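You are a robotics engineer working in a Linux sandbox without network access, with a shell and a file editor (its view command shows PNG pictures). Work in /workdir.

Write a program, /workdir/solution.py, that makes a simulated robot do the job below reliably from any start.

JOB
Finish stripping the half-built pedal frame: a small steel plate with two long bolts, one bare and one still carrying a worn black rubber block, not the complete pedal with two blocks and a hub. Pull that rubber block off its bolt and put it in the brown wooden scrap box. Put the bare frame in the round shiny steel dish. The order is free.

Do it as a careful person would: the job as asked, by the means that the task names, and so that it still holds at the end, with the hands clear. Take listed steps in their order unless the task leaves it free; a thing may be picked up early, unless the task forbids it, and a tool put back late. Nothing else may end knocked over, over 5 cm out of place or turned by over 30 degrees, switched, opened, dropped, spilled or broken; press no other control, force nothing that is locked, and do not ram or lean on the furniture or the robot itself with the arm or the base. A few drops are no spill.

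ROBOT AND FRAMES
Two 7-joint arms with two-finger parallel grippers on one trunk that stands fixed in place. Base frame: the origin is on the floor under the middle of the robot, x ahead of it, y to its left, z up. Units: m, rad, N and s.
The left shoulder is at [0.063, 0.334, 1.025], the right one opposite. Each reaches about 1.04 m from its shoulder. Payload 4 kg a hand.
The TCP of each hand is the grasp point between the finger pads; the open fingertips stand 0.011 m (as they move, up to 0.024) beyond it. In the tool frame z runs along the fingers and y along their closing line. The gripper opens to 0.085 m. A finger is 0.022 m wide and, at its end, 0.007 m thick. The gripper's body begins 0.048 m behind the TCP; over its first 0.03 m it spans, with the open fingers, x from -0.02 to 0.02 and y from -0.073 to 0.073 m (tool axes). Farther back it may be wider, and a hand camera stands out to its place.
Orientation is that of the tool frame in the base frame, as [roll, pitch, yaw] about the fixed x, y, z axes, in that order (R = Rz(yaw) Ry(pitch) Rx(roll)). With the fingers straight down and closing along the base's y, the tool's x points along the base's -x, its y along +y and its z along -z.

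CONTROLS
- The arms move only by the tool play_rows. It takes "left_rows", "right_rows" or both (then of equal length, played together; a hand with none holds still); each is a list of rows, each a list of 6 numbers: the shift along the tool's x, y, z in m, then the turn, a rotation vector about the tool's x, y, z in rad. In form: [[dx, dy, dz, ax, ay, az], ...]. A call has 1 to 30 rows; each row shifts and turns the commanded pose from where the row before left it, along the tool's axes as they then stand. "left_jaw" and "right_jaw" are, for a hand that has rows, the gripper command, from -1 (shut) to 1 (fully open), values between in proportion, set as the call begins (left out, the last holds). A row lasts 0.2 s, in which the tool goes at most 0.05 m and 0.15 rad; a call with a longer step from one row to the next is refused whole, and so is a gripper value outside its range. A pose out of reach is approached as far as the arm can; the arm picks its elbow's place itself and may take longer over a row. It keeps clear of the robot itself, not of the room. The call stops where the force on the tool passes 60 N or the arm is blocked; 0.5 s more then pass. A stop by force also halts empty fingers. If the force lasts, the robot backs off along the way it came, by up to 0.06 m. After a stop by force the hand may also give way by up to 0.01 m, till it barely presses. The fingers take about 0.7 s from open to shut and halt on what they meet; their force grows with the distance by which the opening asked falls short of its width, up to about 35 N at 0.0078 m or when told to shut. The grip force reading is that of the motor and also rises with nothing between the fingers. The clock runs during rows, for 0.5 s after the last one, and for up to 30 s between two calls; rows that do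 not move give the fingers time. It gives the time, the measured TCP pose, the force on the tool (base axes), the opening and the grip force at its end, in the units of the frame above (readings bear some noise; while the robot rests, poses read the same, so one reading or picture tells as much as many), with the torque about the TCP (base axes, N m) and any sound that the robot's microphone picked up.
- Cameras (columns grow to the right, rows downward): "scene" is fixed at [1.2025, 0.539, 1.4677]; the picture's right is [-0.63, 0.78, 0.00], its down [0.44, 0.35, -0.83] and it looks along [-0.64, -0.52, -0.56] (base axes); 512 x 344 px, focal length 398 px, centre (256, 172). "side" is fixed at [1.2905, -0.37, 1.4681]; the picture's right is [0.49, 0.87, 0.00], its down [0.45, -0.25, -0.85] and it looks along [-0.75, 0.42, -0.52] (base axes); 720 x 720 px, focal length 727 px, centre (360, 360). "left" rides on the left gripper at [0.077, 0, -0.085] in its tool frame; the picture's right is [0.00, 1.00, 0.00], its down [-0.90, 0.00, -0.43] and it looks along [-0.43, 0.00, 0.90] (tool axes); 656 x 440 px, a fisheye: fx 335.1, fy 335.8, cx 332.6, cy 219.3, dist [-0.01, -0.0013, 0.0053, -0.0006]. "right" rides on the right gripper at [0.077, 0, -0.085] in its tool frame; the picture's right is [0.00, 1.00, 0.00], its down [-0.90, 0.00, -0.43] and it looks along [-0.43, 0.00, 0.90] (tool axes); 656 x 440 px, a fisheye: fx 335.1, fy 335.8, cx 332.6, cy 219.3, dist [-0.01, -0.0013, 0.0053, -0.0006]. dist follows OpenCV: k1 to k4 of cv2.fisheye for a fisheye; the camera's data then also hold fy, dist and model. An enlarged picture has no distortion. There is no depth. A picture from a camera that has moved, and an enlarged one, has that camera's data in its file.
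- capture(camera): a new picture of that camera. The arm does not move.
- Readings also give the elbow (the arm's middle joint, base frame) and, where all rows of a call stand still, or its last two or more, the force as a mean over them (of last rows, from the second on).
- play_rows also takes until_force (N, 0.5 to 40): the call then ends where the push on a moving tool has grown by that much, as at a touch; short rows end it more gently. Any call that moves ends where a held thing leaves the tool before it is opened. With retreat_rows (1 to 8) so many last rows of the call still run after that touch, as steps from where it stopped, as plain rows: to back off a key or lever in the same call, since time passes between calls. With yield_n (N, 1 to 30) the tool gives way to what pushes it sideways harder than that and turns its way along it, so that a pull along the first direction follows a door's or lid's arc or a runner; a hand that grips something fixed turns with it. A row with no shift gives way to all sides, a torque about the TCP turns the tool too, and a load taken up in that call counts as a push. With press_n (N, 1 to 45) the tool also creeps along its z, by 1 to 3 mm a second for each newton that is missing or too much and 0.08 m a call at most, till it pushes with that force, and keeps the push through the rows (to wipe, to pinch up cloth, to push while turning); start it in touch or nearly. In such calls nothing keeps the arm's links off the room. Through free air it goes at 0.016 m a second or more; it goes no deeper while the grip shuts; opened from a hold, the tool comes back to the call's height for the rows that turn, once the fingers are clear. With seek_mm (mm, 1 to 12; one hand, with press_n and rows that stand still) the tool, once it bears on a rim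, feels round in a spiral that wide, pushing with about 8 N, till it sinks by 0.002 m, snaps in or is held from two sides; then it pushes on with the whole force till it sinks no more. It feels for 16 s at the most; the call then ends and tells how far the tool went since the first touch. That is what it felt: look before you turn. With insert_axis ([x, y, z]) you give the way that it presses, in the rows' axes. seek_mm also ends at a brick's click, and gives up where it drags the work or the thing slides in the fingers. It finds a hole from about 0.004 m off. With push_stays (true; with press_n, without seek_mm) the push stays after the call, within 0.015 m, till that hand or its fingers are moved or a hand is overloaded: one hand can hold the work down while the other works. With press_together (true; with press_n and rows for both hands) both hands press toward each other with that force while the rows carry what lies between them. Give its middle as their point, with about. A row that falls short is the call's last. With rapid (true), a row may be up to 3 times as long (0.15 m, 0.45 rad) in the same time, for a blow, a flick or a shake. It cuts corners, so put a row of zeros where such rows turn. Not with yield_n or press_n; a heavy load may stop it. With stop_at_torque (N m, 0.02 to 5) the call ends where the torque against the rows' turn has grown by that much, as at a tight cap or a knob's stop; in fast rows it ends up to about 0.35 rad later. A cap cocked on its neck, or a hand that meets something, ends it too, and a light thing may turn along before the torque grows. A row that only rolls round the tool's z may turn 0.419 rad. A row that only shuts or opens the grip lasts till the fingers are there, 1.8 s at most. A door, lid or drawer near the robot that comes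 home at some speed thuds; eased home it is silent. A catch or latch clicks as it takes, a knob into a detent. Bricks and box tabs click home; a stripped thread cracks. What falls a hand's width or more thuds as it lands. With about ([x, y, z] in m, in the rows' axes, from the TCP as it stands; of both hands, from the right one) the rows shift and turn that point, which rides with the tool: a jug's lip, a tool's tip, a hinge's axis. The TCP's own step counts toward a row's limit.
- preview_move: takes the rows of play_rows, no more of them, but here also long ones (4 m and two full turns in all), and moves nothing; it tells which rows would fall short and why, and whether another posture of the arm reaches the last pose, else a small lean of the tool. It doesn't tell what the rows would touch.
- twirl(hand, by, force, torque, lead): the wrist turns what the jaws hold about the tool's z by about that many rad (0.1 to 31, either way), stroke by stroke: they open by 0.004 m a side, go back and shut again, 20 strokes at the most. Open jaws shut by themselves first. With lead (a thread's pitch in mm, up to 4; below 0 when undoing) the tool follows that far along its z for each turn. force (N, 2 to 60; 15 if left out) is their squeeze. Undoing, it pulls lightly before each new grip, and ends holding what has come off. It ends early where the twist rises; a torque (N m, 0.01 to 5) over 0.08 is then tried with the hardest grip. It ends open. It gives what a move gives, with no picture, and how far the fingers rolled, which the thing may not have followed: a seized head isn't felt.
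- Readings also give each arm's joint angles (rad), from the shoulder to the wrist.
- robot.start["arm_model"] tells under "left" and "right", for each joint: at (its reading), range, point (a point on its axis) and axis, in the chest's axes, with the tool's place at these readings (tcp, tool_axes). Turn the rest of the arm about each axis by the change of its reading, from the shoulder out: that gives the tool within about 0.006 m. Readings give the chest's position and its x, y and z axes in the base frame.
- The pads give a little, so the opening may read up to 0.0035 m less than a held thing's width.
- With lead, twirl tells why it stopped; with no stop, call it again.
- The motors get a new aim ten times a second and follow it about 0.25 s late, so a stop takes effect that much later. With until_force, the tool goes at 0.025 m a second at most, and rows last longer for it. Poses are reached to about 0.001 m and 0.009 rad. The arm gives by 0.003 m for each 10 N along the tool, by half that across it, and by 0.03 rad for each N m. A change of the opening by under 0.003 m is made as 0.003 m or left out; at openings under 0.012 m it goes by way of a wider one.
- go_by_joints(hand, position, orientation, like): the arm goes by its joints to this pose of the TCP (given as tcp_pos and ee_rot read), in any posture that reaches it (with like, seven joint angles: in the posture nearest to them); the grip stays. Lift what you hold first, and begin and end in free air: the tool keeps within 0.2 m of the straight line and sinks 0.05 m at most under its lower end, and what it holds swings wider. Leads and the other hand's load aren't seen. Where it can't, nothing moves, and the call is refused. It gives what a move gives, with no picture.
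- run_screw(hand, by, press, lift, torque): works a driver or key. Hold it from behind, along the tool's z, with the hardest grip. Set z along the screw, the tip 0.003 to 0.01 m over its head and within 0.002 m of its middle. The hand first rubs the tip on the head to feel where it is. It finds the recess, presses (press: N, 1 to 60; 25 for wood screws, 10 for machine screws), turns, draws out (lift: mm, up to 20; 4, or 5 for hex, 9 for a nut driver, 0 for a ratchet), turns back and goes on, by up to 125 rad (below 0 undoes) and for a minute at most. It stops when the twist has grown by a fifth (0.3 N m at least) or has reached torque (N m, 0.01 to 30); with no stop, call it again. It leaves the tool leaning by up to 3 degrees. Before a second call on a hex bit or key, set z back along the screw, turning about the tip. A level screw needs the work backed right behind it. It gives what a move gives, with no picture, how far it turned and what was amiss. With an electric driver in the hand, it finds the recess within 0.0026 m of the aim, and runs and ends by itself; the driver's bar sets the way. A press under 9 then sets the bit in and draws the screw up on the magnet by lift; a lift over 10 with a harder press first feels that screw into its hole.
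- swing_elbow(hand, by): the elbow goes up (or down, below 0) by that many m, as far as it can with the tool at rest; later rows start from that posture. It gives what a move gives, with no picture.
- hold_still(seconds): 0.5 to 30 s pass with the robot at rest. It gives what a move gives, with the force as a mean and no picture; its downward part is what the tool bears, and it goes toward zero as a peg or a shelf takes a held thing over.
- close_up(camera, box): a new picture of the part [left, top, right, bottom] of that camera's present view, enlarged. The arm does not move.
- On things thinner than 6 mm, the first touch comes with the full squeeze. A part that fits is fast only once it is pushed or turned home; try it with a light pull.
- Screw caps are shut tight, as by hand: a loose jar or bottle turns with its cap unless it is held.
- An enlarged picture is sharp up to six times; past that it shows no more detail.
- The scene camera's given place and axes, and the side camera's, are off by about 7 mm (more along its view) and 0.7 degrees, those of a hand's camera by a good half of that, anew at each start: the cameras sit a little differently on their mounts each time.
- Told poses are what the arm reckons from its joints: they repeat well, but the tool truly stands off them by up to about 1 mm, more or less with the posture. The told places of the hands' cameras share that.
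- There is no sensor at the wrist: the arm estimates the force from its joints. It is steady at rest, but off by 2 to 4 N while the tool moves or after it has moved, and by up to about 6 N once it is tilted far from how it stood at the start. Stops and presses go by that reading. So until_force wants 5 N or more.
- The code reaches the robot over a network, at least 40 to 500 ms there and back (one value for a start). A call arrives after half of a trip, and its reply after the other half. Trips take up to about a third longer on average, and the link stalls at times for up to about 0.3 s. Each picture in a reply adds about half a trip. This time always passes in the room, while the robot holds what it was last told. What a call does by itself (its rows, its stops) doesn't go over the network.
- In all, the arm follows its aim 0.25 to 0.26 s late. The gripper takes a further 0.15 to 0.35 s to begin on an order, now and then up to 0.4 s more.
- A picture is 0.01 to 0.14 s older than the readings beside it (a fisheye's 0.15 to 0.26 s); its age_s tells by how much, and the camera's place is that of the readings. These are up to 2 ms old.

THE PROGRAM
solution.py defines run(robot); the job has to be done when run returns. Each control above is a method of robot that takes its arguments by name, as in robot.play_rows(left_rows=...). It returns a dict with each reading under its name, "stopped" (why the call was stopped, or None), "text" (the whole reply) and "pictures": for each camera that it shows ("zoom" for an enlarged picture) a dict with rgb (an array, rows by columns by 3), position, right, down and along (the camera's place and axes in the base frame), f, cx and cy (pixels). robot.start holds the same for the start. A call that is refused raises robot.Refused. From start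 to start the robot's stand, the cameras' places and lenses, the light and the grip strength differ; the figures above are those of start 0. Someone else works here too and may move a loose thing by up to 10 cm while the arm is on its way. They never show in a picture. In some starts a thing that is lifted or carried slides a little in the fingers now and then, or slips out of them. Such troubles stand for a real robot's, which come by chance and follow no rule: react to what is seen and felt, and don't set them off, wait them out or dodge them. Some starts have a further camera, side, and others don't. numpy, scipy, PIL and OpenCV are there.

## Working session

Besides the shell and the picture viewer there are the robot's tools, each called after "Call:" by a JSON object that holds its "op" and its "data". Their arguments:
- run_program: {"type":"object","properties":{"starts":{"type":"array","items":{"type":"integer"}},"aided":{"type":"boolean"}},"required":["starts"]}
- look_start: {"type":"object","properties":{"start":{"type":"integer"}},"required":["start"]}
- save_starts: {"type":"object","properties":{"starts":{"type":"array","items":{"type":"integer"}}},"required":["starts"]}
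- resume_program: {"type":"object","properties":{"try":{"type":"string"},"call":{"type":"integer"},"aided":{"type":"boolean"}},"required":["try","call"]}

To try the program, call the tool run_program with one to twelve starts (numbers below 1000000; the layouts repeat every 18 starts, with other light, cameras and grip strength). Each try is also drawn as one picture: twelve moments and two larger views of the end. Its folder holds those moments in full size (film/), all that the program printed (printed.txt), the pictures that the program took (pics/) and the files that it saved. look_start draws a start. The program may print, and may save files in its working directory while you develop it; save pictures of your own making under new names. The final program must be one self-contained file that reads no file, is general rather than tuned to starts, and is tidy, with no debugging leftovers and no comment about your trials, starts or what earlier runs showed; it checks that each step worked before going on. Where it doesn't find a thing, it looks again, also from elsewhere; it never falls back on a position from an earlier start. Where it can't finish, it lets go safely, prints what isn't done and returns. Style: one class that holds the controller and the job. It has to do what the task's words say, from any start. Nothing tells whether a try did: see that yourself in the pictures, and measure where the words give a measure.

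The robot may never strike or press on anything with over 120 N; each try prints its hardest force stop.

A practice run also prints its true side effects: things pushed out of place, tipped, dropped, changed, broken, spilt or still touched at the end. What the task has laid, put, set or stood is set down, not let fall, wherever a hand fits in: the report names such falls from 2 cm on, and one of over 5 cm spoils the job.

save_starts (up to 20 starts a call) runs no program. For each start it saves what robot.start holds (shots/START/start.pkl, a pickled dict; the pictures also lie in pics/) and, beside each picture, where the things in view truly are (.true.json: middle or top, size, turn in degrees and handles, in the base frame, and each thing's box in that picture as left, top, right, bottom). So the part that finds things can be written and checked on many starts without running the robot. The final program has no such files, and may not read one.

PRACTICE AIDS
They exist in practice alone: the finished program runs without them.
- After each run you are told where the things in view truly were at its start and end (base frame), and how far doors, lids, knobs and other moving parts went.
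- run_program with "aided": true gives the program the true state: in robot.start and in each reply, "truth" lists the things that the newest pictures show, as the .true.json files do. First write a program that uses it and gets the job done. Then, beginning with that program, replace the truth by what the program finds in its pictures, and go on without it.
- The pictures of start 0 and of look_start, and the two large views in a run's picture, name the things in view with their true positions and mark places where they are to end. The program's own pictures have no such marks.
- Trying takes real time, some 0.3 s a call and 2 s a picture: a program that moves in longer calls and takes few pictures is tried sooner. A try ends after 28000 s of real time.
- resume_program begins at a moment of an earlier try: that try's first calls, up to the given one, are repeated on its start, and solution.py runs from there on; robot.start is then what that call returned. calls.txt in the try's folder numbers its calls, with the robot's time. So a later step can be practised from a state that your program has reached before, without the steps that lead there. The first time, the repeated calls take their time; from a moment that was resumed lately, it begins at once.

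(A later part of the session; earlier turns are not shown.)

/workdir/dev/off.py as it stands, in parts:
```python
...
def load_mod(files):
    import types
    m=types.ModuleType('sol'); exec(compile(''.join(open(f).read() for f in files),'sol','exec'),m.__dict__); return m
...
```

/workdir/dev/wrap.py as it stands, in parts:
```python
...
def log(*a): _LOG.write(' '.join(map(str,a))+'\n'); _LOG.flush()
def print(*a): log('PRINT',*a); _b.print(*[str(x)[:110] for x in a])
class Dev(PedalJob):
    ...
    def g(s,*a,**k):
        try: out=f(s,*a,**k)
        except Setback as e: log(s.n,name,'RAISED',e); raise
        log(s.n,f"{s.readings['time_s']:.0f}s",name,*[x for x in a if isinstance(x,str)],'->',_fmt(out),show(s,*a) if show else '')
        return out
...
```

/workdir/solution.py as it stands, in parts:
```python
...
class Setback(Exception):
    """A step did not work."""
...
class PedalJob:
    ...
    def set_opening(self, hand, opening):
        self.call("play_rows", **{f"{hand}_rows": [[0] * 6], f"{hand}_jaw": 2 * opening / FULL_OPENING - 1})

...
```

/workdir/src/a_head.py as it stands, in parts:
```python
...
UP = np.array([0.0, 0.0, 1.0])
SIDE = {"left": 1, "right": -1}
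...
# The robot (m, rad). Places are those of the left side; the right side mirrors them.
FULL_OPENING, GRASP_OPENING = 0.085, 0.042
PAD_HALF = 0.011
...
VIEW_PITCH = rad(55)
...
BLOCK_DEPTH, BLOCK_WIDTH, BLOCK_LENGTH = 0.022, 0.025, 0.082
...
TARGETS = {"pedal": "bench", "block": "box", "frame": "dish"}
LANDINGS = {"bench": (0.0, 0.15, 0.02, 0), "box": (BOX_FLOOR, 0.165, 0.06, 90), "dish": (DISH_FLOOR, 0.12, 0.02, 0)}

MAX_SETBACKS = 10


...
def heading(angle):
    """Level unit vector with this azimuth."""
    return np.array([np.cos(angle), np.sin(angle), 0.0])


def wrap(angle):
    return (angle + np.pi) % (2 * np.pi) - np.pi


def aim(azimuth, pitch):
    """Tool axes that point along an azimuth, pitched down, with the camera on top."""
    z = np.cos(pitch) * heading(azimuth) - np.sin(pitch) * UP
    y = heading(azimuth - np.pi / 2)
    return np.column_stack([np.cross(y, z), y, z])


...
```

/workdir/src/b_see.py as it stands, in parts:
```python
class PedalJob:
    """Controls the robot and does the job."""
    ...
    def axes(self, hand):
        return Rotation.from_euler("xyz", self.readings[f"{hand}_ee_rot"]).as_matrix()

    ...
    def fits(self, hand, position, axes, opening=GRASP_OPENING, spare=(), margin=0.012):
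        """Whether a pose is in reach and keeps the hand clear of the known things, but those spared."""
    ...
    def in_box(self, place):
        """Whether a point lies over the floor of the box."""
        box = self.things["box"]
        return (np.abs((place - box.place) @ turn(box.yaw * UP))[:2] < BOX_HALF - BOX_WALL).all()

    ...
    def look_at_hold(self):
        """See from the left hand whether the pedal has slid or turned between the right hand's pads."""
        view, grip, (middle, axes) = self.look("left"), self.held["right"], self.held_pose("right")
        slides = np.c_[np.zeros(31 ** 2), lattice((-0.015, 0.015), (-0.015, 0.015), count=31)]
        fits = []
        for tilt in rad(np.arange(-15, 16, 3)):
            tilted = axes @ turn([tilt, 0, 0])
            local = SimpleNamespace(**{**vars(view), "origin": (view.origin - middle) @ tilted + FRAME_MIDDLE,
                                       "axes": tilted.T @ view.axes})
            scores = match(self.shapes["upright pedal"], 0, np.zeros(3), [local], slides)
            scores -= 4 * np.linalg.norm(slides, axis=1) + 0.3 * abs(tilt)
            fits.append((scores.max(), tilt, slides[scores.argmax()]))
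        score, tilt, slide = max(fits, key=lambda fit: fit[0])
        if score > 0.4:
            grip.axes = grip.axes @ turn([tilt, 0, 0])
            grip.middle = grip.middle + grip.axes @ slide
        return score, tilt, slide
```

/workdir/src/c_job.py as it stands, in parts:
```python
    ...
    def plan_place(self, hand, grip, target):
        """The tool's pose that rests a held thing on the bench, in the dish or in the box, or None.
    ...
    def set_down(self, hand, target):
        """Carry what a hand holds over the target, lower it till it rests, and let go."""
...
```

```bash
cd /workdir; cat src/c_job.py; cat dev/wrap.py; cat dev/build.sh
```

```text
    # ------------------------------------------------------------------ picking up

    def grasp_pose(self, thing, twist, pitch):
        """The tool's pose that takes a thing at its anchor; where that is low, one just over the table."""
        axes, anchor = aim(thing.yaw + twist, pitch), self.shapes[thing.name].anchor
        room = (anchor[2] - PAD_HALF * abs(np.cos(pitch))) / np.sin(pitch)
        position = thing.place + turn(thing.yaw * UP) @ anchor
        position -= (fingertip(PLATE_WIDTH) - min(room, 0.012)) * axes[:, 2]
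        return position + (0.006 * UP if anchor[2] < LOW_GRASP else 0), axes

    def plan_pick(self, key):
        """A hand, twist and pitch with which a thing can be both taken and set down at its target."""
        thing = self.things[key]
        _, twists, pitches, rest, change = GRASPS[thing.name]
        hands = ("left", "right") if key == "frame" else ("right", "left")
        for hand, twist, pitch in product(hands, rad(twists), rad(pitches)):
            position, axes = self.grasp_pose(thing, twist, pitch)
            middle = (thing.place + self.shapes[thing.name].middle - position) @ axes
            grip = SimpleNamespace(key=key, middle=middle, rest=rest, pitch=pitch + rad(change))
            if all(self.fits(hand, position + by, axes, spare=[key]) for by in (0, -0.05 * axes[:, 2], 0.11 * UP)) \
                    and self.plan_place(hand, grip, TARGETS[key]):
                return hand, twist, pitch
        raise Setback(f"no hand can get at the {thing.name}")

    def approach(self, hand, key, twist, pitch):
        """Bring the open fingers round a thing, with a last look on the way."""
        known = self.things[key]
        position, axes = self.grasp_pose(known, twist, pitch)
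        self.take_pose(OTHER[hand], PARK_POSE)
        self.turn_hand(hand, axes)
        self.set_opening(hand, GRASP_OPENING)
        self.travel(hand, position - 0.065 * axes[:, 2] + 0.015 * UP, axes, LIFT_HEIGHT)
        view = self.look(hand)
        seen = self.refine(known.name, known.place, known.yaw, [view], 0.004, share=0.45)
        if seen.score < 0.75 * GOOD_FIT[known.name] or np.linalg.norm(seen.place - known.place) > 0.006:
            raise Setback(f"the {known.name} is not where it was")
        self.things[key] = self.refine(known.name, known.place, known.yaw, known.views + [view], 0.003)
        position, axes = self.grasp_pose(self.things[key], twist, pitch)
        self.go(hand, position - 0.04 * axes[:, 2], axes)
        self.go(hand, position, axes, step=0.005, until_force=12)

    def pick(self, key):
        """Take the pedal, the block or the frame up from the table."""
        hand, twist, pitch = self.plan_pick(key)
        self.approach(hand, key, twist, pitch)
        thing = self.things[key]
        shape, (part, _, _, rest, change) = self.shapes[thing.name], GRASPS[thing.name]
        if shape.anchor[2] < LOW_GRASP:
            self.touch_down(hand, 0.016)
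            growth = fingertip(np.mean(GRIP_WIDTHS[part])) - fingertip(GRASP_OPENING)
            self.shift(hand, (growth * np.sin(pitch) - 0.001) * UP)
        self.grip(hand, thing.place + shape.middle, turn(thing.yaw * UP), key=key, part=part, rest=rest,
                  pitch=pitch + rad(change), ready=(hand, thing.name) == ("right", "upright pedal"))
        del self.things[key]
        self.rise(hand, LIFT_HEIGHT)

    def fetch(self, key):
        """Find a thing and pick it up. One that has fallen may instead have come apart or found its place."""
        known = self.things.get(key)
        if self.locate(key):
            self.pick(key)
        elif key == "pedal" and self.locate("frame") or key == "frame" and self.frame_is_in_dish() \
                or key == "block" and known and self.in_box(known.place):
            del self.to_do[key]
        else:
            raise Setback(f"the {key} was not found")

    # ------------------------------------------------------------------ pulling the block off

    def plate_pose(self):
        """The left hand's pose that takes the held pedal by its plate, between the block and the bare bolt."""
        middle, axes = self.held_pose("right")
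        top, ahead = axes[:, 0] * np.sign(axes[2, 0]), axes[:, 1] * -np.sign(axes[1, 1])
        position = middle + axes @ ([-0.0045, 0, PLATE_HEIGHT] - FRAME_MIDDLE) - 0.013 * ahead
        return position, np.column_stack([top, np.cross(ahead, top), ahead])

    def take_plate(self):
        """Hold the pedal out with its bolts level and towards the robot, and take its plate from the left."""
        grip = self.held["right"]
        grip.ready = False
        meeting = np.r_[np.clip(self.bench[:2] - [0.025, 0], *MEETING_AREA), self.table + TRAVEL_HEIGHT]
        self.travel("right", meeting, aim(rad(97) - grip.pitch, 0) @ turn([0, 0, -np.pi / 2]))
        self.set_opening("left", 0.03)
        position, axes = self.plate_pose()
        self.travel("left", position - 0.06 * axes[:, 2], axes)
        self.look_at_hold()
        position, axes = self.plate_pose()
        self.go("left", position - 0.04 * axes[:, 2], axes)
        self.go("left", position, axes, step=0.005, until_force=12)
        self.grip("left", *self.held_pose("right"), key="pedal", part="plate faces", rest="lying frame",
                  pitch=np.pi / 2, ready=False)

    def spread(self, by, count):
        """Move the hands' aims apart along the bolts, each by half, whatever load they bear."""
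        self.act("play_rows", **{
            f"{hand}_rows": [[*(-SIDE[hand] * by / 2 / count * grip.axes[:, 2]).tolist(), 0, 0, 0]] * count
            for hand, grip in self.held.items()})

    def gap(self):
        """How far the block has come along its bolt."""
        (block_end, axes), (plate_end, _) = self.held_pose("right"), self.held_pose("left")
        return (block_end - plate_end) @ axes[:, 2]

    def pull_apart(self):
        """Pull harder step by step till the block leaves its seat, then draw it clear of the bolt's tip."""
        pulled = self.gap()
        while self.gap() < 0.015:
            if pulled > 0.055:
                self.spread(self.gap() - pulled, 4)
                raise Setback("the block does not come off")
            self.spread(0.006, 2)
            pulled += 0.006
        self.spread(BOLT_TOP + 0.02 - pulled, 10)
        if self.gap() < BOLT_TOP + 0.005:
            raise Setback("the block is not clear of its bolt")
        block, frame = self.held["right"], self.held["left"]
        block.middle = block.middle + block.axes @ (BLOCK_MIDDLE - FRAME_MIDDLE)
        block.key, block.rest, block.pitch, frame.key = "block", "lying block", block.pitch + rad(80), "frame"
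        del self.to_do["pedal"]
        self.back_off("left")

    # ------------------------------------------------------------------ setting down

    def plan_place(self, hand, grip, target):
        """The tool's pose that rests a held thing on the bench, in the dish or in the box, or None.

        In the box it goes near one end and a little to the robot's side, off the top of the heap.
        """
        floor, height, _, best = LANDINGS[target]
        place, yaw = (self.bench, 0) if target == "bench" else (self.things[target].place, self.things[target].yaw)
        ways = product(rad(range(0, 51, 10)), yaw + rad(range(0, 360, 15)), (0.068, 0.03, 0) if target == "box" else (0,))
        for tilt, azimuth, back in sorted(ways, key=lambda way: way[0] + abs(wrap(way[1] + SIDE[hand] * rad(best))) / 3):
            axes, spot = aim(azimuth, grip.pitch - tilt), place - back * (heading(azimuth) + [0.18, 0, 0])
            position = spot + (floor + self.shapes[grip.rest].middle[2]) * UP - axes @ grip.middle
            above = np.r_[position[:2], self.table + height]
            poses = (above, axes), (above, aim(azimuth, min(grip.pitch, VIEW_PITCH))), (position + 0.003 * UP, axes)
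            if (not back or self.in_box(spot - 0.048 * heading(azimuth))) and all(
                    self.fits(hand, *pose, np.mean(GRIP_WIDTHS["block"]) + 0.012, {*TARGETS, target} - {"box"})
                    for pose in poses):
                return position, axes
        return None

    def set_down(self, hand, target):
        """Carry what a hand holds over the target, lower it till it rests, and let go."""
        grip, (_, height, feel, _) = self.held[hand], LANDINGS[target]
        for _ in range(4):
            pose = self.plan_place(hand, grip, target)
            if not pose:
                raise Setback(f"the {hand} hand cannot reach the {target}")
            position, axes = pose
            above = np.r_[position[:2], self.table + height]
            self.travel(hand, above, aim(azimuth_of(axes), min(grip.pitch, VIEW_PITCH)), max(height, LIFT_HEIGHT))
            if target == "bench" or self.container_stands(hand, target):
                break
        else:
            raise Setback(f"the {target} does not stay in its place")
        position, axes = self.plan_place(hand, grip, target) or pose
        self.travel(hand, np.r_[position[:2], above[2]], axes, height)
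        self.go(hand, position + feel * UP, axes, step=0.005, until_force=12)
        self.touch_down(hand, feel + 0.02)
        self.release(hand)
        self.rise(hand, height)

    def put_block_in_box(self, hand):
        """Lay the block in the box, and make sure that the box was round it when it was let go."""
        self.set_down(hand, "box")
        self.travel(hand, self.position(hand), aim(azimuth_of(self.axes(hand)), VIEW_PITCH), LANDINGS["box"][1])
        self.container_stands(hand, "box")
        if not self.in_box(self.things["block"].place):
            raise Setback("the block was set down outside the box")
        del self.to_do["block"]

    def put_frame_in_dish(self, hand):
        self.set_down(hand, "dish")
        if not self.frame_is_in_dish():
            raise Setback("the frame is not to be seen in the dish")
        del self.to_do["frame"]

    # ------------------------------------------------------------------ the job

    def get_bearings(self):
        """Find the table, calibrate the cameras, and find the box, the dish and the pedal."""
        self.table = min(self.robot.start[f"{hand}_tcp_pos"][2] for hand in SIDE) - SURVEY_POSES[0][2]
        self.first_views = self.first_views or [
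            self.make_view(hand, self.robot.start["pictures"][hand]) for hand in SIDE]
        for hand in SIDE:
            self.turn_hand(hand, aim(0, VIEW_PITCH))
        for hand in SIDE:
            self.take_pose(hand, SURVEY_POSES[0])
        self.first_views += [self.look(hand) for hand in SIDE]
        self.find_table(self.first_views)
        views = self.survey()
        for _ in range(2):
            self.calibrate(self.first_views + views)
        self.find_container("box", views)
        self.find_container("dish", views)
        self.things["pedal"] = self.search_workspace("upright pedal", views)[0]
        self.first_views = views
        pedal = self.locate("pedal")
        if not pedal:
            raise Setback("the pedal was not found")
        self.bench = pedal.place
        self.pick("pedal")

    def next_step(self):
        """Do what comes next, going by what the hands hold and what is still to do."""
        hand, grip = next(iter(self.held.items()), (None, None))
        if self.bench is None:
            self.get_bearings()
        elif not grip:
            self.fetch(next(iter(self.to_do)))
        elif grip.key == "block":
            self.put_block_in_box(hand)
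        elif grip.key == "frame":
            self.put_frame_in_dish(hand)
        elif len(self.held) == 2:
            self.pull_apart()
        elif grip.ready:
            self.take_plate()
        else:
            self.set_down(hand, "bench")

    def clear_empty_hands(self):
        """Take the hands that hold nothing away from the things."""
        for hand in SIDE:
            if hand not in self.held:
                if self.position(hand)[2] < self.table + PARK_POSE[2] - 0.06:
                    self.back_off(hand)
                self.take_pose(hand, PARK_POSE)

    def wind_up(self):
        """Set down whatever is still held, and take both hands out of the way."""
        if len(self.held) == 2 and "pedal" in self.to_do:
            self.release("left")
        for hand in list(self.held):
            self.clear_empty_hands()
            self.set_down(hand, "bench")
        self.clear_empty_hands()

    def run(self):
        setbacks, step = 0, self.next_step
        while self.to_do and setbacks < MAX_SETBACKS:
            try:
                step()
                step = self.next_step
            except (Setback, self.robot.Refused) as setback:
                print(f"Setback: {setback}")
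                setbacks, step = setbacks + 1, self.clear_empty_hands
        try:
            self.wind_up()
        except (Setback, self.robot.Refused) as setback:
            print(f"Setback while clearing the hands: {setback}")
        print("Not done: " + "; ".join(self.to_do.values()) + "." if self.to_do
              else "Done: the block is in the scrap box and the frame is in the dish.")


def run(robot):
    PedalJob(robot).run()


# ---- dev wrapper
import json as _json, builtins as _b, traceback as _tb
np.set_printoptions(precision=4,suppress=True,linewidth=200)
_LOG=open('log.txt','w')
def log(*a): _LOG.write(' '.join(map(str,a))+'\n'); _LOG.flush()
def print(*a): log('PRINT',*a); _b.print(*[str(x)[:110] for x in a])
class Dev(PedalJob):
    def __init__(s,robot):
        super().__init__(robot); s.truth={}; s.n=0; s.note(robot.start); s.low=9
    def note(s,r):
        for t in r.get('truth') or []:
            if t['name']!='rubber block' or t['centre'][0]<0.98: s.truth[t['name']]=t
        if r.get('pictures'):
            open('truth.jsonl','a').write(_json.dumps({'t':s.readings['time_s'],'cams':list(r['pictures']),'truth':r.get('truth'),'r':{k:v for k,v in s.readings.items() if k[:4] in('left','righ') and 'allow' not in k}})+'\n')
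    def call(s,control,**a):
        try: r=super().call(control,**a)
        except s.robot.Refused as e: log(s.n,'REFUSED',control,str(e)[:300]); raise
        s.n+=1; s.note(r)
        if r.get('stopped') and 'as much as was asked' not in r['stopped']: log(s.n,'STOP',r['stopped'])
        if control!='capture':
            for h in SIDE:
                if a.get('hand')==h or h+'_rows' in a:
                    open('moves.txt','a').write(f"{s.n} {r['time_s']:.0f} {control[:5]} {h[0]} {s.position(h)} q{np.round(r[h+'_joint angles'],2).tolist()} e{r[h+'_elbow']} F{r[h+'_contact_force']} w{s.opening(h)}\n")
        if control=='go_by_joints': log(s.n,'JOINTS',a['hand'],r[a['hand']+'_joint angles'])
        return r
    def tr(s):
        return ' '.join(f"{n[:5]}{s.truth[n]['centre']} {s.truth[n]['yaw']:.0f}/{s.truth[n]['tilt']}" for n in ('pedal frame','rubber block') if n in s.truth)
def _fmt(v):
    if isinstance(v,SimpleNamespace): return f"<{v.name} {v.place} {np.degrees(v.yaw):.0f} s={getattr(v,'score',0):.2f}>"
    return str(v)[:90].replace('np.float64','').replace('np.float32','')
def _trace(name,show=None):
    f=getattr(Dev,name)
    def g(s,*a,**k):
        try: out=f(s,*a,**k)
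        except Setback as e: log(s.n,name,'RAISED',e); raise
        log(s.n,f"{s.readings['time_s']:.0f}s",name,*[x for x in a if isinstance(x,str)],'->',_fmt(out),show(s,*a) if show else '')
        return out
    setattr(Dev,name,g)
_trace('find_container',lambda s,n,*a:f"{s.table:.4f} "+_fmt(s.things[n]))
_trace('inspect',lambda s,*a:s.tr()); _trace('find_anywhere'); _trace('plan_pick')
_trace('approach',lambda s,h,k,*a:_fmt(s.things[k])+s.tr())
_trace('grip',lambda s,h,*a:f"w={s.opening(h)} F={s.readings[h+'_grip_force']}")
_trace('touch_down',lambda s,h,*a:f"{s.position(h)} F={s.readings[h+'_contact_force']} az={np.degrees(azimuth_of(s.axes(h))):.0f} z={s.axes(h)[:,2]}")
_trace('container_stands',lambda s,h,n:_fmt(s.things[n])+s.tr())
_trace('frame_is_in_dish',lambda s:s.tr()); _trace('pull_apart')
_trace('look_at_hold',lambda s:f"{s.held_pose('right')[0]-0.038*s.held_pose('right')[1][:,2]} "+s.tr())
_trace('spread',lambda s,*a:f"gap={s.gap():.4f} L={s.readings['left_contact_force']} {s.opening('left')} R={s.readings['right_contact_force']} {s.opening('right')}")
def run(robot):
    try: Dev(robot).run()
    except Exception: log(_tb.format_exc()); raise
#!/bin/sh
cd /workdir; cat src/a_head.py src/b_see.py src/c_job.py "$@" > solution.py; python -m py_compile solution.py
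```

```bash
cd /workdir; ls runs | tail -20; cat runs/025_start22/log.txt | cut -c1-220; echo; cat runs/025_start17/log.txt | cut -c1-220
```

```text
021_start12
021_start14
022_start12
022_start14
023_start12
024_start12
024_start13
024_start14
025_start17
025_start18
025_start19
025_start20
025_start21
025_start22
025_start23
025_start24
025_start25
025_start26
025_start27
025_start28
1 JOINTS left [0.487, 0.099, 0.297, 1.682, 0.122, 0.766, -0.264]
2 JOINTS right [0.536, 0.101, 0.344, 1.682, 0.124, 0.768, -0.264]
26 45s find_container box -> None 0.8012 <box [ 0.6809 -0.3001  0.8012] 90 s=0.91>
26 45s find_container dish -> None 0.8012 <dish [0.6683 0.3    0.8012] 0 s=1.03>
38 95s inspect right pedal -> <upright pedal [0.6651 0.0499 0.8012] 90 s=0.87> pedal[0.665, 0.05, 0.803] -90/0 rubbe[0.665, 0.073, 0.845] -90/0
38 95s plan_pick pedal -> ('right', (-1.5707963267948966), (0.3490658503988659)) 
40 JOINTS right [0.51, 0.08, 0.204, 2.346, -0.541, -0.55, 0.354]
47 113s approach right pedal -> None <upright pedal [0.6646 0.0493 0.8012] 90 s=0.87>pedal[0.665, 0.05, 0.803] -90/0 rubbe[0.665, 0.073, 0.845] -90/0
48 115s grip right -> None w=0.0221 F=40.0
49 STOP stopped in row 5 (right hand): the held thing left the tool; the commanded pose is now the measured one
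PRINT Setback: the right hand lost the pedal
68 148s inspect right pedal -> <pedal on its right [0.6318 0.0543 0.8012] 176 s=0.70> pedal[0.672, 0.051, 0.812] -94/90 rubbe[0.631, 0.077, 0.812] -94/90
68 148s plan_pick pedal -> ('right', (0.0), (2.0943951023931953)) 
70 JOINTS right [-0.684, 0.538, -1.475, 1.6, 0.97, 1.183, 2.152]
78 169s approach right pedal -> None <pedal on its right [0.6316 0.0551 0.8012] 176 s=0.67>pedal[0.672, 0.051, 0.812] -94/90 rubbe[0.631, 0.077, 0.812] -94/90
82 176s touch_down right -> None [0.6125 0.0797 0.8255] F=[0.5, 0.9, 0.6] az=176 z=[ 0.4972 -0.0376 -0.8668]
84 178s grip right -> None w=0.0221 F=39.8
100 209s touch_down right -> None [0.6524 0.0273 0.8645] F=[0.2, 1.2, 1.0] az=0 z=[ 0.8644  0.0001 -0.5027]
112 223s inspect right pedal -> <upright pedal [0.6669 0.0495 0.8012] -89 s=0.92> pedal[0.667, 0.05, 0.803] 90/0 rubbe[0.667, 0.027, 0.845] 90/0
112 223s plan_pick pedal -> ('right', (1.5707963267948966), (0.3490658503988659)) 
114 JOINTS right [0.415, 0.08, 0.117, 2.347, -0.51, -0.55, 0.337]
121 240s approach right pedal -> None <upright pedal [0.6669 0.0498 0.8012] -89 s=0.89>pedal[0.667, 0.05, 0.803] 90/0 rubbe[0.667, 0.027, 0.845] 90/0
122 241s grip right -> None w=0.0221 F=40.2
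135 261s look_at_hold -> ((0.49084213), (0.0), array([0., 0., 0.])) [0.6952 0.0661 0.9694] pedal[0.697, 0.066, 0.969] -159/90 rubbe[0.655, 0.061, 0.993] -159/90
138 266s grip left -> None w=0.0021 F=33.7
139 267s spread -> None gap=0.0016 L=[-5.1, -1.0, 1.7] 0.0021 R=[4.6, 0.8, 1.1] 0.0221
140 268s spread -> None gap=0.0019 L=[-10.1, -2.4, 2.6] 0.0021 R=[11.0, 3.4, 0.0] 0.0221
141 269s spread -> None gap=0.0174 L=[-1.8, -1.7, 1.7] 0.0021 R=[2.2, 0.2, 2.0] 0.0221
142 271s spread -> None gap=0.1123 L=[-3.4, -1.0, 1.1] 0.0021 R=[0.8, 0.4, 3.3] 0.0221
143 273s pull_apart -> None 
147 279s container_stands right box -> True <box [ 0.6811 -0.2978  0.8012] 90 s=1.07>pedal[0.742, 0.143, 0.97] 169/90 rubbe[0.675, -0.32, 0.948] -179/35
158 303s touch_down right -> None [ 0.6749 -0.3166  0.858 ] F=[0.7, 0.5, -0.4] az=90 z=[-0.0004 -0.1751 -0.9846]
164 311s container_stands right box -> True <box [ 0.6809 -0.2987  0.8012] 90 s=1.03>pedal[0.742, 0.143, 0.97] 161/90 rubbe[0.679, -0.33, 0.843] -177/78
169 317s container_stands left dish -> True <dish [0.6692 0.2979 0.8012] 0 s=0.72>pedal[0.674, 0.339, 0.914] -179/90 rubbe[0.679, -0.33, 0.843] -177/78
178 333s touch_down left -> None [0.6637 0.3346 0.8395] F=[-0.9, -1.6, 0.7] az=0 z=[ 0.     -0.0016 -1.    ]
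195 354s frame_is_in_dish -> True pedal[0.669, 0.34, 0.826] -177/96 rubbe[0.679, -0.33, 0.843] -177/78
PRINT Done: the block is in the scrap box and the frame is in the dish.

1 JOINTS left [0.494, 0.15, 0.309, 1.84, 0.136, 0.565, -0.291]
2 JOINTS right [0.524, 0.148, 0.342, 1.845, 0.122, 0.559, -0.278]
26 50s find_container box -> None 0.7987 <box [ 0.7288 -0.3002  0.7987] 90 s=0.96>
26 50s find_container dish -> None 0.7987 <dish [0.7197 0.2992 0.7987] 0 s=1.03>
38 99s inspect right pedal -> <upright pedal [0.7152 0.0488 0.7987] 90 s=0.88> pedal[0.715, 0.05, 0.803] -90/0 rubbe[0.715, 0.073, 0.845] -90/0
38 99s plan_pick pedal -> ('right', (-1.5707963267948966), (0.3490658503988659)) 
40 JOINTS right [0.442, 0.087, 0.12, 2.349, -0.572, -0.571, 0.375]
47 119s approach right pedal -> None <upright pedal [0.7151 0.0485 0.7987] 90 s=0.85>pedal[0.715, 0.05, 0.803] -90/0 rubbe[0.715, 0.073, 0.845] -90/0
48 121s grip right -> None w=0.022 F=40.0
60 140s look_at_hold -> ((0.48354962), (0.0), array([ 0.   , -0.005,  0.003])) [0.7359 0.0698 1.0131] pedal[0.737, 0.069, 1.012] 95/90 rubbe[0.695, 0.064, 0.989] 93/90
63 146s grip left -> None w=0.0022 F=34.2
64 147s spread -> None gap=0.0007 L=[-6.7, 0.1, -2.7] 0.0022 R=[7.4, 1.3, 2.0] 0.022
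65 148s spread -> None gap=0.0010 L=[-11.3, -1.2, -2.7] 0.0022 R=[12.2, 1.7, 1.8] 0.022
66 149s spread -> None gap=0.0011 L=[-16.5, -0.6, -2.2] 0.0022 R=[18.2, 1.4, 0.7] 0.022
67 150s spread -> None gap=0.0238 L=[-1.2, 1.6, -0.9] 0.0022 R=[2.0, -2.2, 0.7] 0.022
68 154s spread -> None gap=0.1135 L=[0.5, -0.4, -2.8] 0.0022 R=[2.3, -0.4, 0.6] 0.022
69 156s pull_apart -> None 
73 162s container_stands right box -> True <box [ 0.7279 -0.3033  0.7987] 90 s=0.89>pedal[0.785, 0.145, 1.012] 127/90 rubbe[0.723, -0.317, 0.947] 0/35
83 185s touch_down right -> None [ 0.72   -0.3253  0.8592] F=[0.3, -1.0, 0.1] az=90 z=[-0.0046 -0.1682 -0.9857]
89 192s container_stands right box -> True <box [ 0.7293 -0.3032  0.7987] 90 s=1.05>pedal[0.785, 0.144, 1.012] 128/90 rubbe[0.72, -0.334, 0.844] 0/79
94 199s container_stands left dish -> True <dish [0.7202 0.2992 0.7987] 0 s=1.05>pedal[0.726, 0.338, 0.905] 0/90 rubbe[0.72, -0.334, 0.844] 0/79
103 216s touch_down left -> None [0.7248 0.3372 0.8397] F=[-0.5, 1.2, -2.4] az=0 z=[ 0.002   0.0016 -1.    ]
120 239s frame_is_in_dish -> True pedal[0.72, 0.342, 0.826] -1/96 rubbe[0.72, -0.334, 0.844] 0/79
PRINT Done: the block is in the scrap box and the frame is in the dish.
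```

```bash
cd /workdir; grep -h look_at_hold runs/025_*/log.txt | cut -c1-230; echo; for d in runs/025_*; do echo $d $(grep -c spread $d/log.txt) $(grep frame_is_in $d/log.txt | cut -c1-60) $(grep -c STOP $d/log.txt) $(grep -c PRINT $d/log.txt) $(grep -c REFUSED $d/log.txt); done; cat dev/off.py | head -80
```

```text
60 140s look_at_hold -> ((0.48354962), (0.0), array([ 0.   , -0.005,  0.003])) [0.7359 0.0698 1.0131] pedal[0.737, 0.069, 1.012] 95/90 rubbe[0.695, 0.064, 0.989] 93/90
59 131s look_at_hold -> ((0.55720264), (0.0), array([0.   , 0.001, 0.001])) [0.7386 0.0646 1.0124] pedal[0.739, 0.065, 1.012] 23/90 rubbe[0.697, 0.06, 0.989] 22/90
59 156s look_at_hold -> ((0.48647434), (0.0), array([ 0.   , -0.004, -0.001])) [0.6938 0.0685 1.0129] pedal[0.693, 0.065, 1.012] -79/90 rubbe[0.651, 0.06, 0.989] -76/90
59 136s look_at_hold -> ((0.59179735), (0.0), array([ 0.   , -0.002,  0.001])) [0.7366 0.0682 1.0124] pedal[0.738, 0.067, 1.013] 171/90 rubbe[0.696, 0.062, 0.99] 171/90
60 138s look_at_hold -> ((0.58860123), (0.0), array([ 0.   , -0.001, -0.002])) [0.7403 0.0672 1.0127] pedal[0.739, 0.067, 1.014] -85/90 rubbe[0.697, 0.062, 0.991] -85/90
135 261s look_at_hold -> ((0.49084213), (0.0), array([0., 0., 0.])) [0.6952 0.0661 0.9694] pedal[0.697, 0.066, 0.969] -159/90 rubbe[0.655, 0.061, 0.993] -159/90
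59 158s look_at_hold -> ((0.5028266), (0.0), array([ 0.   , -0.004,  0.001])) [0.7371 0.0692 1.0124] pedal[0.737, 0.066, 1.013] -132/91 rubbe[0.695, 0.061, 0.989] -132/91
61 129s look_at_hold -> ((0.44749096), (0.0), array([ 0.   , -0.004,  0.001])) [0.7373 0.0696 1.0085] pedal[0.736, 0.066, 1.009] -24/90 rubbe[0.694, 0.06, 0.986] -23/90
59 151s look_at_hold -> ((0.56075877), (0.0), array([ 0.   , -0.002,  0.   ])) [0.6933 0.0666 1.014 ] pedal[0.693, 0.066, 1.014] -131/90 rubbe[0.651, 0.061, 0.991] -130/90
60 127s look_at_hold -> ((0.5967599), (0.0), array([ 0.   , -0.002, -0.001])) [0.7393 0.0672 1.0138] pedal[0.739, 0.065, 1.015] -101/90 rubbe[0.698, 0.06, 0.992] -101/90
57 138s look_at_hold -> ((0.46930882), (0.0), array([ 0.   ,  0.003, -0.001])) [0.6944 0.0615 1.0125] pedal[0.694, 0.064, 1.013] -139/90 rubbe[0.652, 0.058, 0.99] -138/90
57 124s look_at_hold -> ((0.57313955), (0.0), array([ 0.   , -0.001,  0.   ])) [0.7396 0.067  1.012 ] pedal[0.739, 0.066, 1.012] -45/90 rubbe[0.697, 0.061, 0.989] -44/90

runs/025_start17 5 120 239s frame_is_in_dish -> True pedal[0.72, 0.342, 0.826] 0 1 0
runs/025_start18 5 118 223s frame_is_in_dish -> True pedal[0.722, 0.385, 0.826] 0 1 0
runs/025_start19 4 118 272s frame_is_in_dish -> True pedal[0.668, 0.338, 0.826] 0 1 0
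runs/025_start20 4 119 236s frame_is_in_dish -> True pedal[0.718, 0.337, 0.826] 0 1 0
runs/025_start21 5 119 231s frame_is_in_dish -> True pedal[0.723, 0.39, 0.826] 0 1 0
runs/025_start22 4 195 354s frame_is_in_dish -> True pedal[0.669, 0.34, 0.826] 1 2 0
runs/025_start23 4 119 280s frame_is_in_dish -> True pedal[0.721, 0.336, 0.826] 0 1 0
runs/025_start24 4 120 220s frame_is_in_dish -> True pedal[0.72, 0.388, 0.826] 0 1 0
runs/025_start25 4 119 262s frame_is_in_dish -> True pedal[0.668, 0.342, 0.826] 0 1 0
runs/025_start26 4 119 218s frame_is_in_dish -> True pedal[0.721, 0.336, 0.826] 0 1 0
runs/025_start27 4 117 238s frame_is_in_dish -> True pedal[0.67, 0.335, 0.826] 0 1 0
runs/025_start28 4 116 220s frame_is_in_dish -> True pedal[0.721, 0.336, 0.826] 0 1 0
import json,glob,sys,time,numpy as np,cv2
from types import SimpleNamespace as NS
np.set_printoptions(precision=4,suppress=True,linewidth=200)
def load_mod(files):
    import types
    m=types.ModuleType('sol'); exec(compile(''.join(open(f).read() for f in files),'sol','exec'),m.__dict__); return m
def pic(f):
    d=json.load(open(f[:-4]+'.json')); d['rgb']=cv2.imread(f)[...,::-1].copy(); return d
def shots(run):
    """list of (hand, picture, readings, truth)"""
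    fs=sorted(f for f in glob.glob(run+'/pics/*.png') if f.endswith(('left.png','right.png')))
    L=[json.loads(l) for l in open(run+'/truth.jsonl')]
    out=[]; 
    recs=[L[0],L[0]]+[l for l in L[1:] if l['cams'][0] in('left','right')]
    for f,l in zip(fs,recs):
        out.append(NS(hand='left' if f.endswith('left.png') else 'right',pic=pic(f),r=l['r'],truth={t['name']:t for t in (l['truth'] or []) if t['name']!='rubber block' or t['centre'][0]<0.98},f=f))
    return out
def view(job,s):
    job.readings.update(s.r); v=job.make_view(s.hand,s.pic); v.rgb=s.pic['rgb']; v.shot=s; return v
def draw(m,job,v,things,zoom=None,k=3):
    im=cv2.resize(v.rgb[...,::-1],None,fx=k,fy=k,interpolation=cv2.INTER_CUBIC)
    c=cv2.resize(v.clear,None,fx=k,fy=k); im[c<0.5]=(im[c<0.5]*0.6+np.array([40,0,0])).astype(np.uint8)
    for t in things:
        P,w=m.outline(job.shapes[t.name],t.yaw,t.place,v,0.5)
        for u in (m.project(v,P)+0.5)*k-0.5: cv2.circle(im,tuple(int(round(a)) for a in u),1,(0,0,255),-1)
    if zoom:
        u=(m.project(v,things[0].place+[0,0,0.04])*k).astype(int); im=np.pad(im,((zoom,zoom),(zoom,zoom),(0,0)))
        u=np.clip(u,0,[656*k,440*k]); im=im[u[1]:u[1]+2*zoom,u[0]:u[0]+2*zoom]
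    return im
def tile(ims,cols,out):
    ims=ims+[ims[0]*0]*(-len(ims)%cols); cv2.imwrite(out,np.vstack([np.hstack(ims[i:i+cols]) for i in range(0,len(ims),cols)]))
def calibrated(m,run):
    import pickle,os
    S=shots(run); job=m.PedalJob(NS(start={})); job.table=0.8
    V=[view(job,x) for x in S[:10]]
    job.calibrate(V); job.calibrate(V); job.first_views=V[4:10]
    return job,S
def idx(S,*nums): return [i for n in nums for i,x in enumerate(S) if int(x.f.split('/')[-1][:3])==n]
```

```bash
cd /workdir; cat > dev/t20.py <<'E'
import sys; sys.path.insert(0,'dev')
from off import *
m=load_mod(['src/a_head.py','src/b_see.py','src/c_job.py'])
job=m.PedalJob(NS(start={})); job.table=0.8
job.things['box']=NS(name='box',place=np.array([0.73,-0.30,0.8]),yaw=np.pi/2)
rad=np.radians
grip=NS(key='block',middle=np.array([-0.0094,0,0.0135]),rest='lying block',pitch=rad(100))
for back in (0.06,0.065,0.068,0.072):
  for tilt in (0,10,20,30):
    az=rad(90); axes=m.aim(az,grip.pitch-rad(tilt)); spot=job.things['box'].place-back*(m.heading(az)+[0.18,0,0])
    position=spot+(0.01+0.011)*m.UP-axes@grip.middle
    above=np.r_[position[:2],0.965]
    poses=(above,axes),(above,m.aim(az,m.VIEW_PITCH)),(position+0.003*m.UP,axes)
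    print(back,tilt,position,job.in_box(spot-0.048*m.heading(az)),[job.fits('right',*p,0.0365) for p in poses])
print(job.plan_place('right',grip,'box'))
E
python dev/t20.py; grep -n "^1[45][0-9] \|^16" runs/025_start22/moves.txt | cut -c1-200 | head -30
```

```text
0.06 0 [ 0.7192 -0.3484  0.8327] True [True, True, False]
0.06 10 [ 0.7192 -0.3506  0.8345] True [True, True, False]
0.06 20 [ 0.7192 -0.3531  0.8359] True [True, True, False]
0.06 30 [ 0.7192 -0.3558  0.8369] True [True, True, False]
0.065 0 [ 0.7183 -0.3534  0.8327] True [True, True, False]
0.065 10 [ 0.7183 -0.3556  0.8345] True [True, True, False]
0.065 20 [ 0.7183 -0.3581  0.8359] True [True, True, False]
0.065 30 [ 0.7183 -0.3608  0.8369] True [True, True, False]
0.068 0 [ 0.7178 -0.3564  0.8327] True [True, True, False]
0.068 10 [ 0.7178 -0.3586  0.8345] True [True, True, False]
0.068 20 [ 0.7178 -0.3611  0.8359] True [True, True, False]
0.068 30 [ 0.7178 -0.3638  0.8369] True [True, True, False]
0.072 0 [ 0.717  -0.3604  0.8327] True [True, True, False]
0.072 10 [ 0.717  -0.3626  0.8345] True [True, True, False]
0.072 20 [ 0.717  -0.3651  0.8359] True [True, True, False]
0.072 30 [ 0.717  -0.3678  0.8369] True [True, True, False]
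(array([ 0.7246, -0.3184,  0.8327]), array([[ 0.    ,  1.    , -0.    ],
       [ 0.9848,  0.    , -0.1736],
       [-0.1736,  0.    , -0.9848]]))
11:16 34 play_ l [0.5196 0.4001 1.0906] q[-0.7, 0.04, -0.24, 1.92, -0.7, 0.79, 1.22] e[0.067, 0.3441, 1.4451] F[0.0, -2.3, 0.3] w0.0853
120:140 268 play_ l [0.6945 0.0756 0.9642] q[-0.35, 1.25, -0.58, 1.21, -1.16, 1.21, 2.32] e[0.4319, 0.4751, 1.159] F[-10.1, -2.4, 2.6] w0.0021
121:140 268 play_ r [0.6396 0.0478 0.9921] q[0.31, 0.99, 0.26, 1.62, 1.12, -1.54, 0.99] e[0.3972, -0.2291, 1.256] F[11.0, 3.4, 0.0] w0.0221
122:141 269 play_ l [0.7021 0.0793 0.9635] q[-0.35, 1.26, -0.57, 1.18, -1.16, 1.21, 2.3] e[0.4331, 0.4739, 1.1569] F[-1.8, -1.7, 1.7] w0.0021
123:141 269 play_ r [0.6321 0.0496 0.9922] q[0.31, 0.98, 0.26, 1.64, 1.13, -1.54, 0.99] e[0.395, -0.2278, 1.258] F[2.2, 0.2, 2.0] w0.0221
124:142 271 play_ l [0.7494 0.0851 0.9634] q[-0.3, 1.34, -0.55, 0.92, -1.12, 1.29, 2.15] e[0.4492, 0.4549, 1.1251] F[-3.4, -1.0, 1.1] w0.0021
125:142 271 play_ r [0.5853 0.0434 0.9924] q[0.32, 0.93, 0.25, 1.81, 1.14, -1.58, 1.11] e[0.3821, -0.2301, 1.2761] F[0.8, 0.4, 3.3] w0.0221
126:143 273 play_ l [0.7402 0.1557 0.9647] q[-0.4, 1.34, -0.53, 0.92, -1.07, 1.39, 2.13] e[0.434, 0.4932, 1.1259] F[-1.4, -1.8, 1.0] w0.0021
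127:144 275 play_ r [ 0.6155 -0.0773  0.9838] q[0.22, 0.74, 0.41, 1.83, 1.41, -1.37, 0.46] e[0.339, -0.2743, 1.334] F[1.8, 0.5, 0.8] w0.0221
128:145 277 play_ r [ 0.646  -0.1964  0.9757] q[0.16, 0.73, 0.59, 1.53, 1.81, -1.4, -0.31] e[0.34, -0.292, 1.3359] F[2.0, 0.7, -0.9] w0.0221
129:146 279 play_ r [ 0.6753 -0.3183  0.9651] q[-0.01, 0.97, 0.7, 0.88, 2.06, -1.77, -1.05] e[0.4078, -0.3419, 1.2608] F[0.8, 1.2, -0.4] w0.0221
130:148 281 play_ r [ 0.6754 -0.318   0.9651] q[0.24, 0.9, 0.87, 0.93, 2.29, -1.62, -1.14] e[0.386, -0.2602, 1.281] F[1.6, 1.3, -1.2] w0.0221
131:149 282 play_ r [ 0.6755 -0.3157  0.9666] q[0.47, 0.96, 1.04, 0.9, 2.52, -1.57, -1.29] e[0.373, -0.181, 1.2629] F[1.1, 1.3, -1.7] w0.0221
132:150 284 swing r [ 0.6753 -0.3157  0.9666] q[0.25, 0.83, 0.37, 0.88, 3.04, -1.46, -1.56] e[0.3639, -0.2581, 1.3072] F[1.4, -0.4, -1.1] w0.0221
133:151 289 play_ r [ 0.6746 -0.3165  0.8936] q[0.43, 0.94, 0.77, 1.05, 2.7, -1.32, -1.37] e[0.3759, -0.1949, 1.2679] F[1.5, -0.1, 0.1] w0.0221
134:152 295 play_ r [ 0.6751 -0.3168  0.8578] q[0.43, 0.98, 0.76, 1.09, 2.68, -1.24, -1.36] e[0.383, -0.189, 1.2538] F[-0.1, -0.2, 0.3] w0.0221
135:153 297 play_ r [ 0.6755 -0.3172  0.8565] q[0.43, 0.99, 0.76, 1.09, 2.68, -1.24, -1.36] e[0.3839, -0.1891, 1.253] F[2.6, -1.3, 2.4] w0.0221
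136:155 299 play_ r [ 0.6747 -0.3166  0.8596] q[0.43, 0.98, 0.77, 1.09, 2.68, -1.25, -1.36] e[0.383, -0.189, 1.2551] F[-0.3, 0.3, -1.0] w0.0221
137:156 301 play_ r [ 0.6751 -0.3169  0.8575] q[0.43, 0.99, 0.77, 1.09, 2.68, -1.25, -1.36] e[0.384, -0.189, 1.2539] F[0.5, -0.8, 0.9] w0.0221
138:158 303 play_ r [ 0.6749 -0.3166  0.858 ] q[0.43, 0.98, 0.77, 1.09, 2.68, -1.25, -1.36] e[0.3839, -0.188, 1.2541] F[0.7, 0.5, -0.4] w0.0221
139:159 304 play_ r [ 0.6752 -0.3167  0.858 ] q[0.43, 0.98, 0.77, 1.09, 2.68, -1.25, -1.36] e[0.383, -0.188, 1.2539] F[0.8, 0.5, 0.1] w0.034
140:160 306 play_ r [ 0.6754 -0.3047  0.9269] q[0.44, 0.92, 0.8, 0.98, 2.7, -1.41, -1.39] e[0.3692, -0.1919, 1.2741] F[1.0, -0.9, 0.6] w0.034
141:161 307 play_ r [ 0.6748 -0.3049  0.9662] q[0.43, 0.9, 0.82, 0.9, 2.7, -1.51, -1.4] e[0.365, -0.1992, 1.283] F[2.9, 0.1, 0.1] w0.034
142:162 309 play_ r [ 0.6746 -0.304   0.9652] q[0.19, 0.86, 0.66, 0.93, 2.45, -1.56, -1.23] e[0.3759, -0.275, 1.2971] F[1.9, 1.1, -2.6] w0.034
143:163 311 play_ r [ 0.6754 -0.3056  0.9668] q[-0.07, 0.92, 0.47, 0.91, 2.22, -1.67, -1.11] e[0.3941, -0.358, 1.279] F[2.6, 0.3, 1.3] w0.034
144:165 313 play_ l [0.7149 0.2165 0.9563] q[-0.56, 0.96, -0.5, 1.58, -1.33, 0.84, 2.22] e[0.3451, 0.5179, 1.2709] F[-1.8, -1.3, 1.8] w0.0021
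145:166 314 play_ l [0.6881 0.2759 0.9489] q[-0.49, 0.63, -0.43, 1.85, -1.54, 0.38, 2.01] e[0.2741, 0.4509, 1.366] F[0.1, -0.7, 1.2] w0.0021
146:167 316 play_ l [0.6626 0.3379 0.9418] q[0.37, 0.5, 0.55, 1.84, -0.89, 0.37, 0.82] e[0.2531, 0.263, 1.3928] F[-0.6, -1.2, 1.2] w0.0021
147:168 317 play_ l [0.6621 0.3386 0.921 ] q[0.31, 0.52, 0.47, 1.86, -0.96, 0.3, 0.88] e[0.2639, 0.271, 1.3879] F[0.1, -1.0, 2.5] w0.0021
```

```bash
cd /workdir; python - <<'E'
import re
p='src/c_job.py'; s=open(p).read()
old=s[s.index("    def plan_place("):s.index("    def set_down(")]
new='''    def plan_place(self, hand, grip, target):
        """The tool's pose that rests a held thing on the bench, in the dish or in the box, or None.

        In the box it goes towards one end, off the top of the heap, as far as the hand has room.
        """
        floor, height, _, best = LANDINGS[target]
        place, yaw = (self.bench, 0) if target == "bench" else (self.things[target].place, self.things[target].yaw)
        spare = {*TARGETS, target} - {"box"}
        ways = product(rad(range(0, 51, 10)), yaw + rad(range(0, 360, 15)), BOX_SPOTS if target == "box" else (0,))
        ways = sorted(ways, key=lambda way: way[0] + abs(wrap(way[1] + SIDE[hand] * rad(best))) / 3)
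        for tilt, azimuth, back in ways:
            axes, spot = aim(azimuth, grip.pitch - tilt), place - back * heading(azimuth + SIDE[hand] * rad(10))
            position = spot + (floor + self.shapes[grip.rest].middle[2]) * UP - axes @ grip.middle
            above = np.r_[position[:2], self.table + height]
            poses = (above, axes), (above, aim(azimuth, min(grip.pitch, VIEW_PITCH))), (position + 0.003 * UP, axes)
            if (not back or self.in_box(spot - (BLOCK_LENGTH / 2 + 0.006) * heading(azimuth))) \\
                    and all(self.fits(hand, *pose, RELEASE_OPENING, spare, margin=0.007) for pose in poses):
                return position, axes
        return None

'''
s=s.replace(old,new); open(p,'w').write(s)
p='src/a_head.py'; s=open(p).read()
s=s.replace("FULL_OPENING, GRASP_OPENING = 0.085, 0.042","FULL_OPENING, GRASP_OPENING, RELEASE_OPENING = 0.085, 0.042, 0.036")
s=s.replace('''
MAX_SETBACKS = 10''','''BOX_SPOTS = (0.069, 0.05, 0.03, 0)  # how far from the box's middle the block may go, best first

MAX_SETBACKS = 10''')
open(p,'w').write(s)
p='src/b_see.py'; s=open(p).read()
s=s.replace("        return score, tilt, slide\n","")
open(p,'w').write(s)
E
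python dev/t20.py | tail -4; dev/build.sh; python - <<'E'
import re,ast
s=open('/workdir/solution.py').read()
names=set(re.findall(r'\b[A-Z][A-Z_]{2,}\b',s))|set(re.findall(r'def (\w+)',s))
print([n for n in names if len(re.findall(r'\b'+n+r'\b',s))<2])
print([(i+1,len(l)) for i,l in enumerate(s.split('\n')) if len(l)>120])
print(len(s.split('\n')))
E
cat runs/025_start17/calls.txt | sed -n '1,3p;55,75p' | cut -c1-160; ls runs/025_start17
```

```text
0.072 30 [ 0.717  -0.3678  0.8369] True [True, True, False]
(array([ 0.718 , -0.3564,  0.8327]), array([[ 0.    ,  1.    , -0.    ],
       [ 0.9848,  0.    , -0.1736],
       [-0.1736,  0.    , -0.9848]]))
['INTER_LINEAR', '__init__', 'TM_CCOEFF_NORMED']
[]
995
1 9.7 s go_by_joints
2 18.6 s go_by_joints
3 20.1 s play_rows
55 132.9 s swing_elbow
56 134.4 s play_rows
57 135.9 s play_rows
58 137.4 s play_rows
59 139.8 s play_rows
60 140.0 s capture
61 141.1 s play_rows
62 144.2 s play_rows
63 145.7 s play_rows
64 146.8 s play_rows
65 147.9 s play_rows
66 149.0 s play_rows
67 150.2 s play_rows
68 153.6 s play_rows
69 155.5 s play_rows
70 157.2 s play_rows
71 159.1 s play_rows
72 161.6 s play_rows
73 161.9 s capture
74 164.3 s play_rows
75 166.0 s play_rows
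calls.txt
film
film.png
log.txt
moves.txt
pics
printed.txt
solution.py
truth.jsonl
```

```bash
cd /workdir; python - <<'E'
import pickle,json
modes={0:'A',1:'B',2:'C',3:'D',5:'E',6:'F',7:'G',8:'H',9:'I',10:'J',11:'K',12:'L'}
tab={}
for s in range(24):
    d=pickle.load(open(f'shots/{s}/start.pkl','rb')); tab[tuple(d['right_tcp_pos'])+tuple(d['left_tcp_pos'])]=s
print(len(tab))
json.dump([[list(k),v] for k,v in tab.items()],open('dev/starts.json','w'))
E
sed -i 's/^_trace(.look_at_hold.,lambda s:f"/_trace("look_at_hold",lambda s:f"/' dev/wrap.py
cat > dev/inj.py <<'E'

class Inj(Dev):
    def __init__(s,robot):
        super().__init__(robot)
        key=list(robot.start['right_tcp_pos'])+list(robot.start['left_tcp_pos'])
        s.start=min(_STARTS,key=lambda e:np.abs(np.array(e[0])-key).sum())[1]
        s.mode=_MODES.get(s.start,''); s.done=False; log('MODE',s.mode,s.start)
    def drop(s,h):
        s.done=True; log('INJECT drop',h,s.position(h)); s.set_opening(h,0.06); s.set_opening(h,0); s.act('hold_still',seconds=0.5)
    def act(s,control,**a):
        if not s.done:
            R,L=s.held.get('right'),s.held.get('left')
            if s.mode=='A' and R and R.key=='block' and s.position('right')[1]<-0.04: s.drop('right')
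            if s.mode=='C' and L and L.key=='frame' and 'right_rows' in a: s.drop('left')
            if s.mode=='I' and L and L.key=='frame' and 'left_rows' in a and s.position('left')[1]>0.19 and not R: s.drop('left')
            if s.mode=='J' and L and R and L.key=='pedal': s.drop('left')
            if s.mode=='K' and L and R and L.key=='pedal': s.drop('right')
        return super().act(control,**a)
    def container_stands(s,h,n):
        if not s.done and s.mode+n in('Bbox','Ddish'): s.drop(h)
        return super().container_stands(h,n)
    def look_at_hold(s):
        if not s.done and s.mode=='E': s.drop('right')
        super().look_at_hold()
        if not s.done and s.mode=='F':
            s.done=True; g=s.held['right']; g.middle=g.middle+g.axes@[0,0,-0.008]+np.array([0,0.035,0])@s.axes('right'); log('INJECT miss')
    def pick(s,key):
        if not s.done and s.mode=='G':
            s.done=True; s.things[key].place=s.things[key].place+[-0.03,-0.07,0]; s.bench=s.things[key].place; log('INJECT shift')
        if not s.done and s.mode=='H':
            s.done=True; s.things['box'].place=s.things['box'].place+[-0.04,0.08,0]; s.things['dish'].place=s.things['dish'].place+[-0.03,-0.09,0]; log('INJECT shift')
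        super().pick(key)
    def put_block_in_box(s,h):
        if s.mode=='L': raise Setback('injected')
        super().put_block_in_box(h)
def run(robot):
    try: Inj(robot).run()
    except Exception: log(_tb.format_exc()); raise
E
cat > dev/mkinj.sh <<'E'
#!/bin/sh
cd /workdir; echo "_STARTS=$(cat dev/starts.json)" > /tmp/tab.py; echo "_MODES=$1" >> /tmp/tab.py
dev/build.sh dev/wrap.py /tmp/tab.py dev/inj.py
E
chmod +x dev/mkinj.sh; dev/mkinj.sh "{0:'A',1:'B',2:'C',3:'D',5:'E',6:'F',7:'G',8:'H',9:'I',10:'J',11:'K',12:'L'}"; tail -5 solution.py
```

```text
24
        if s.mode=='L': raise Setback('injected')
        super().put_block_in_box(h)
def run(robot):
    try: Inj(robot).run()
    except Exception: log(_tb.format_exc()); raise
```

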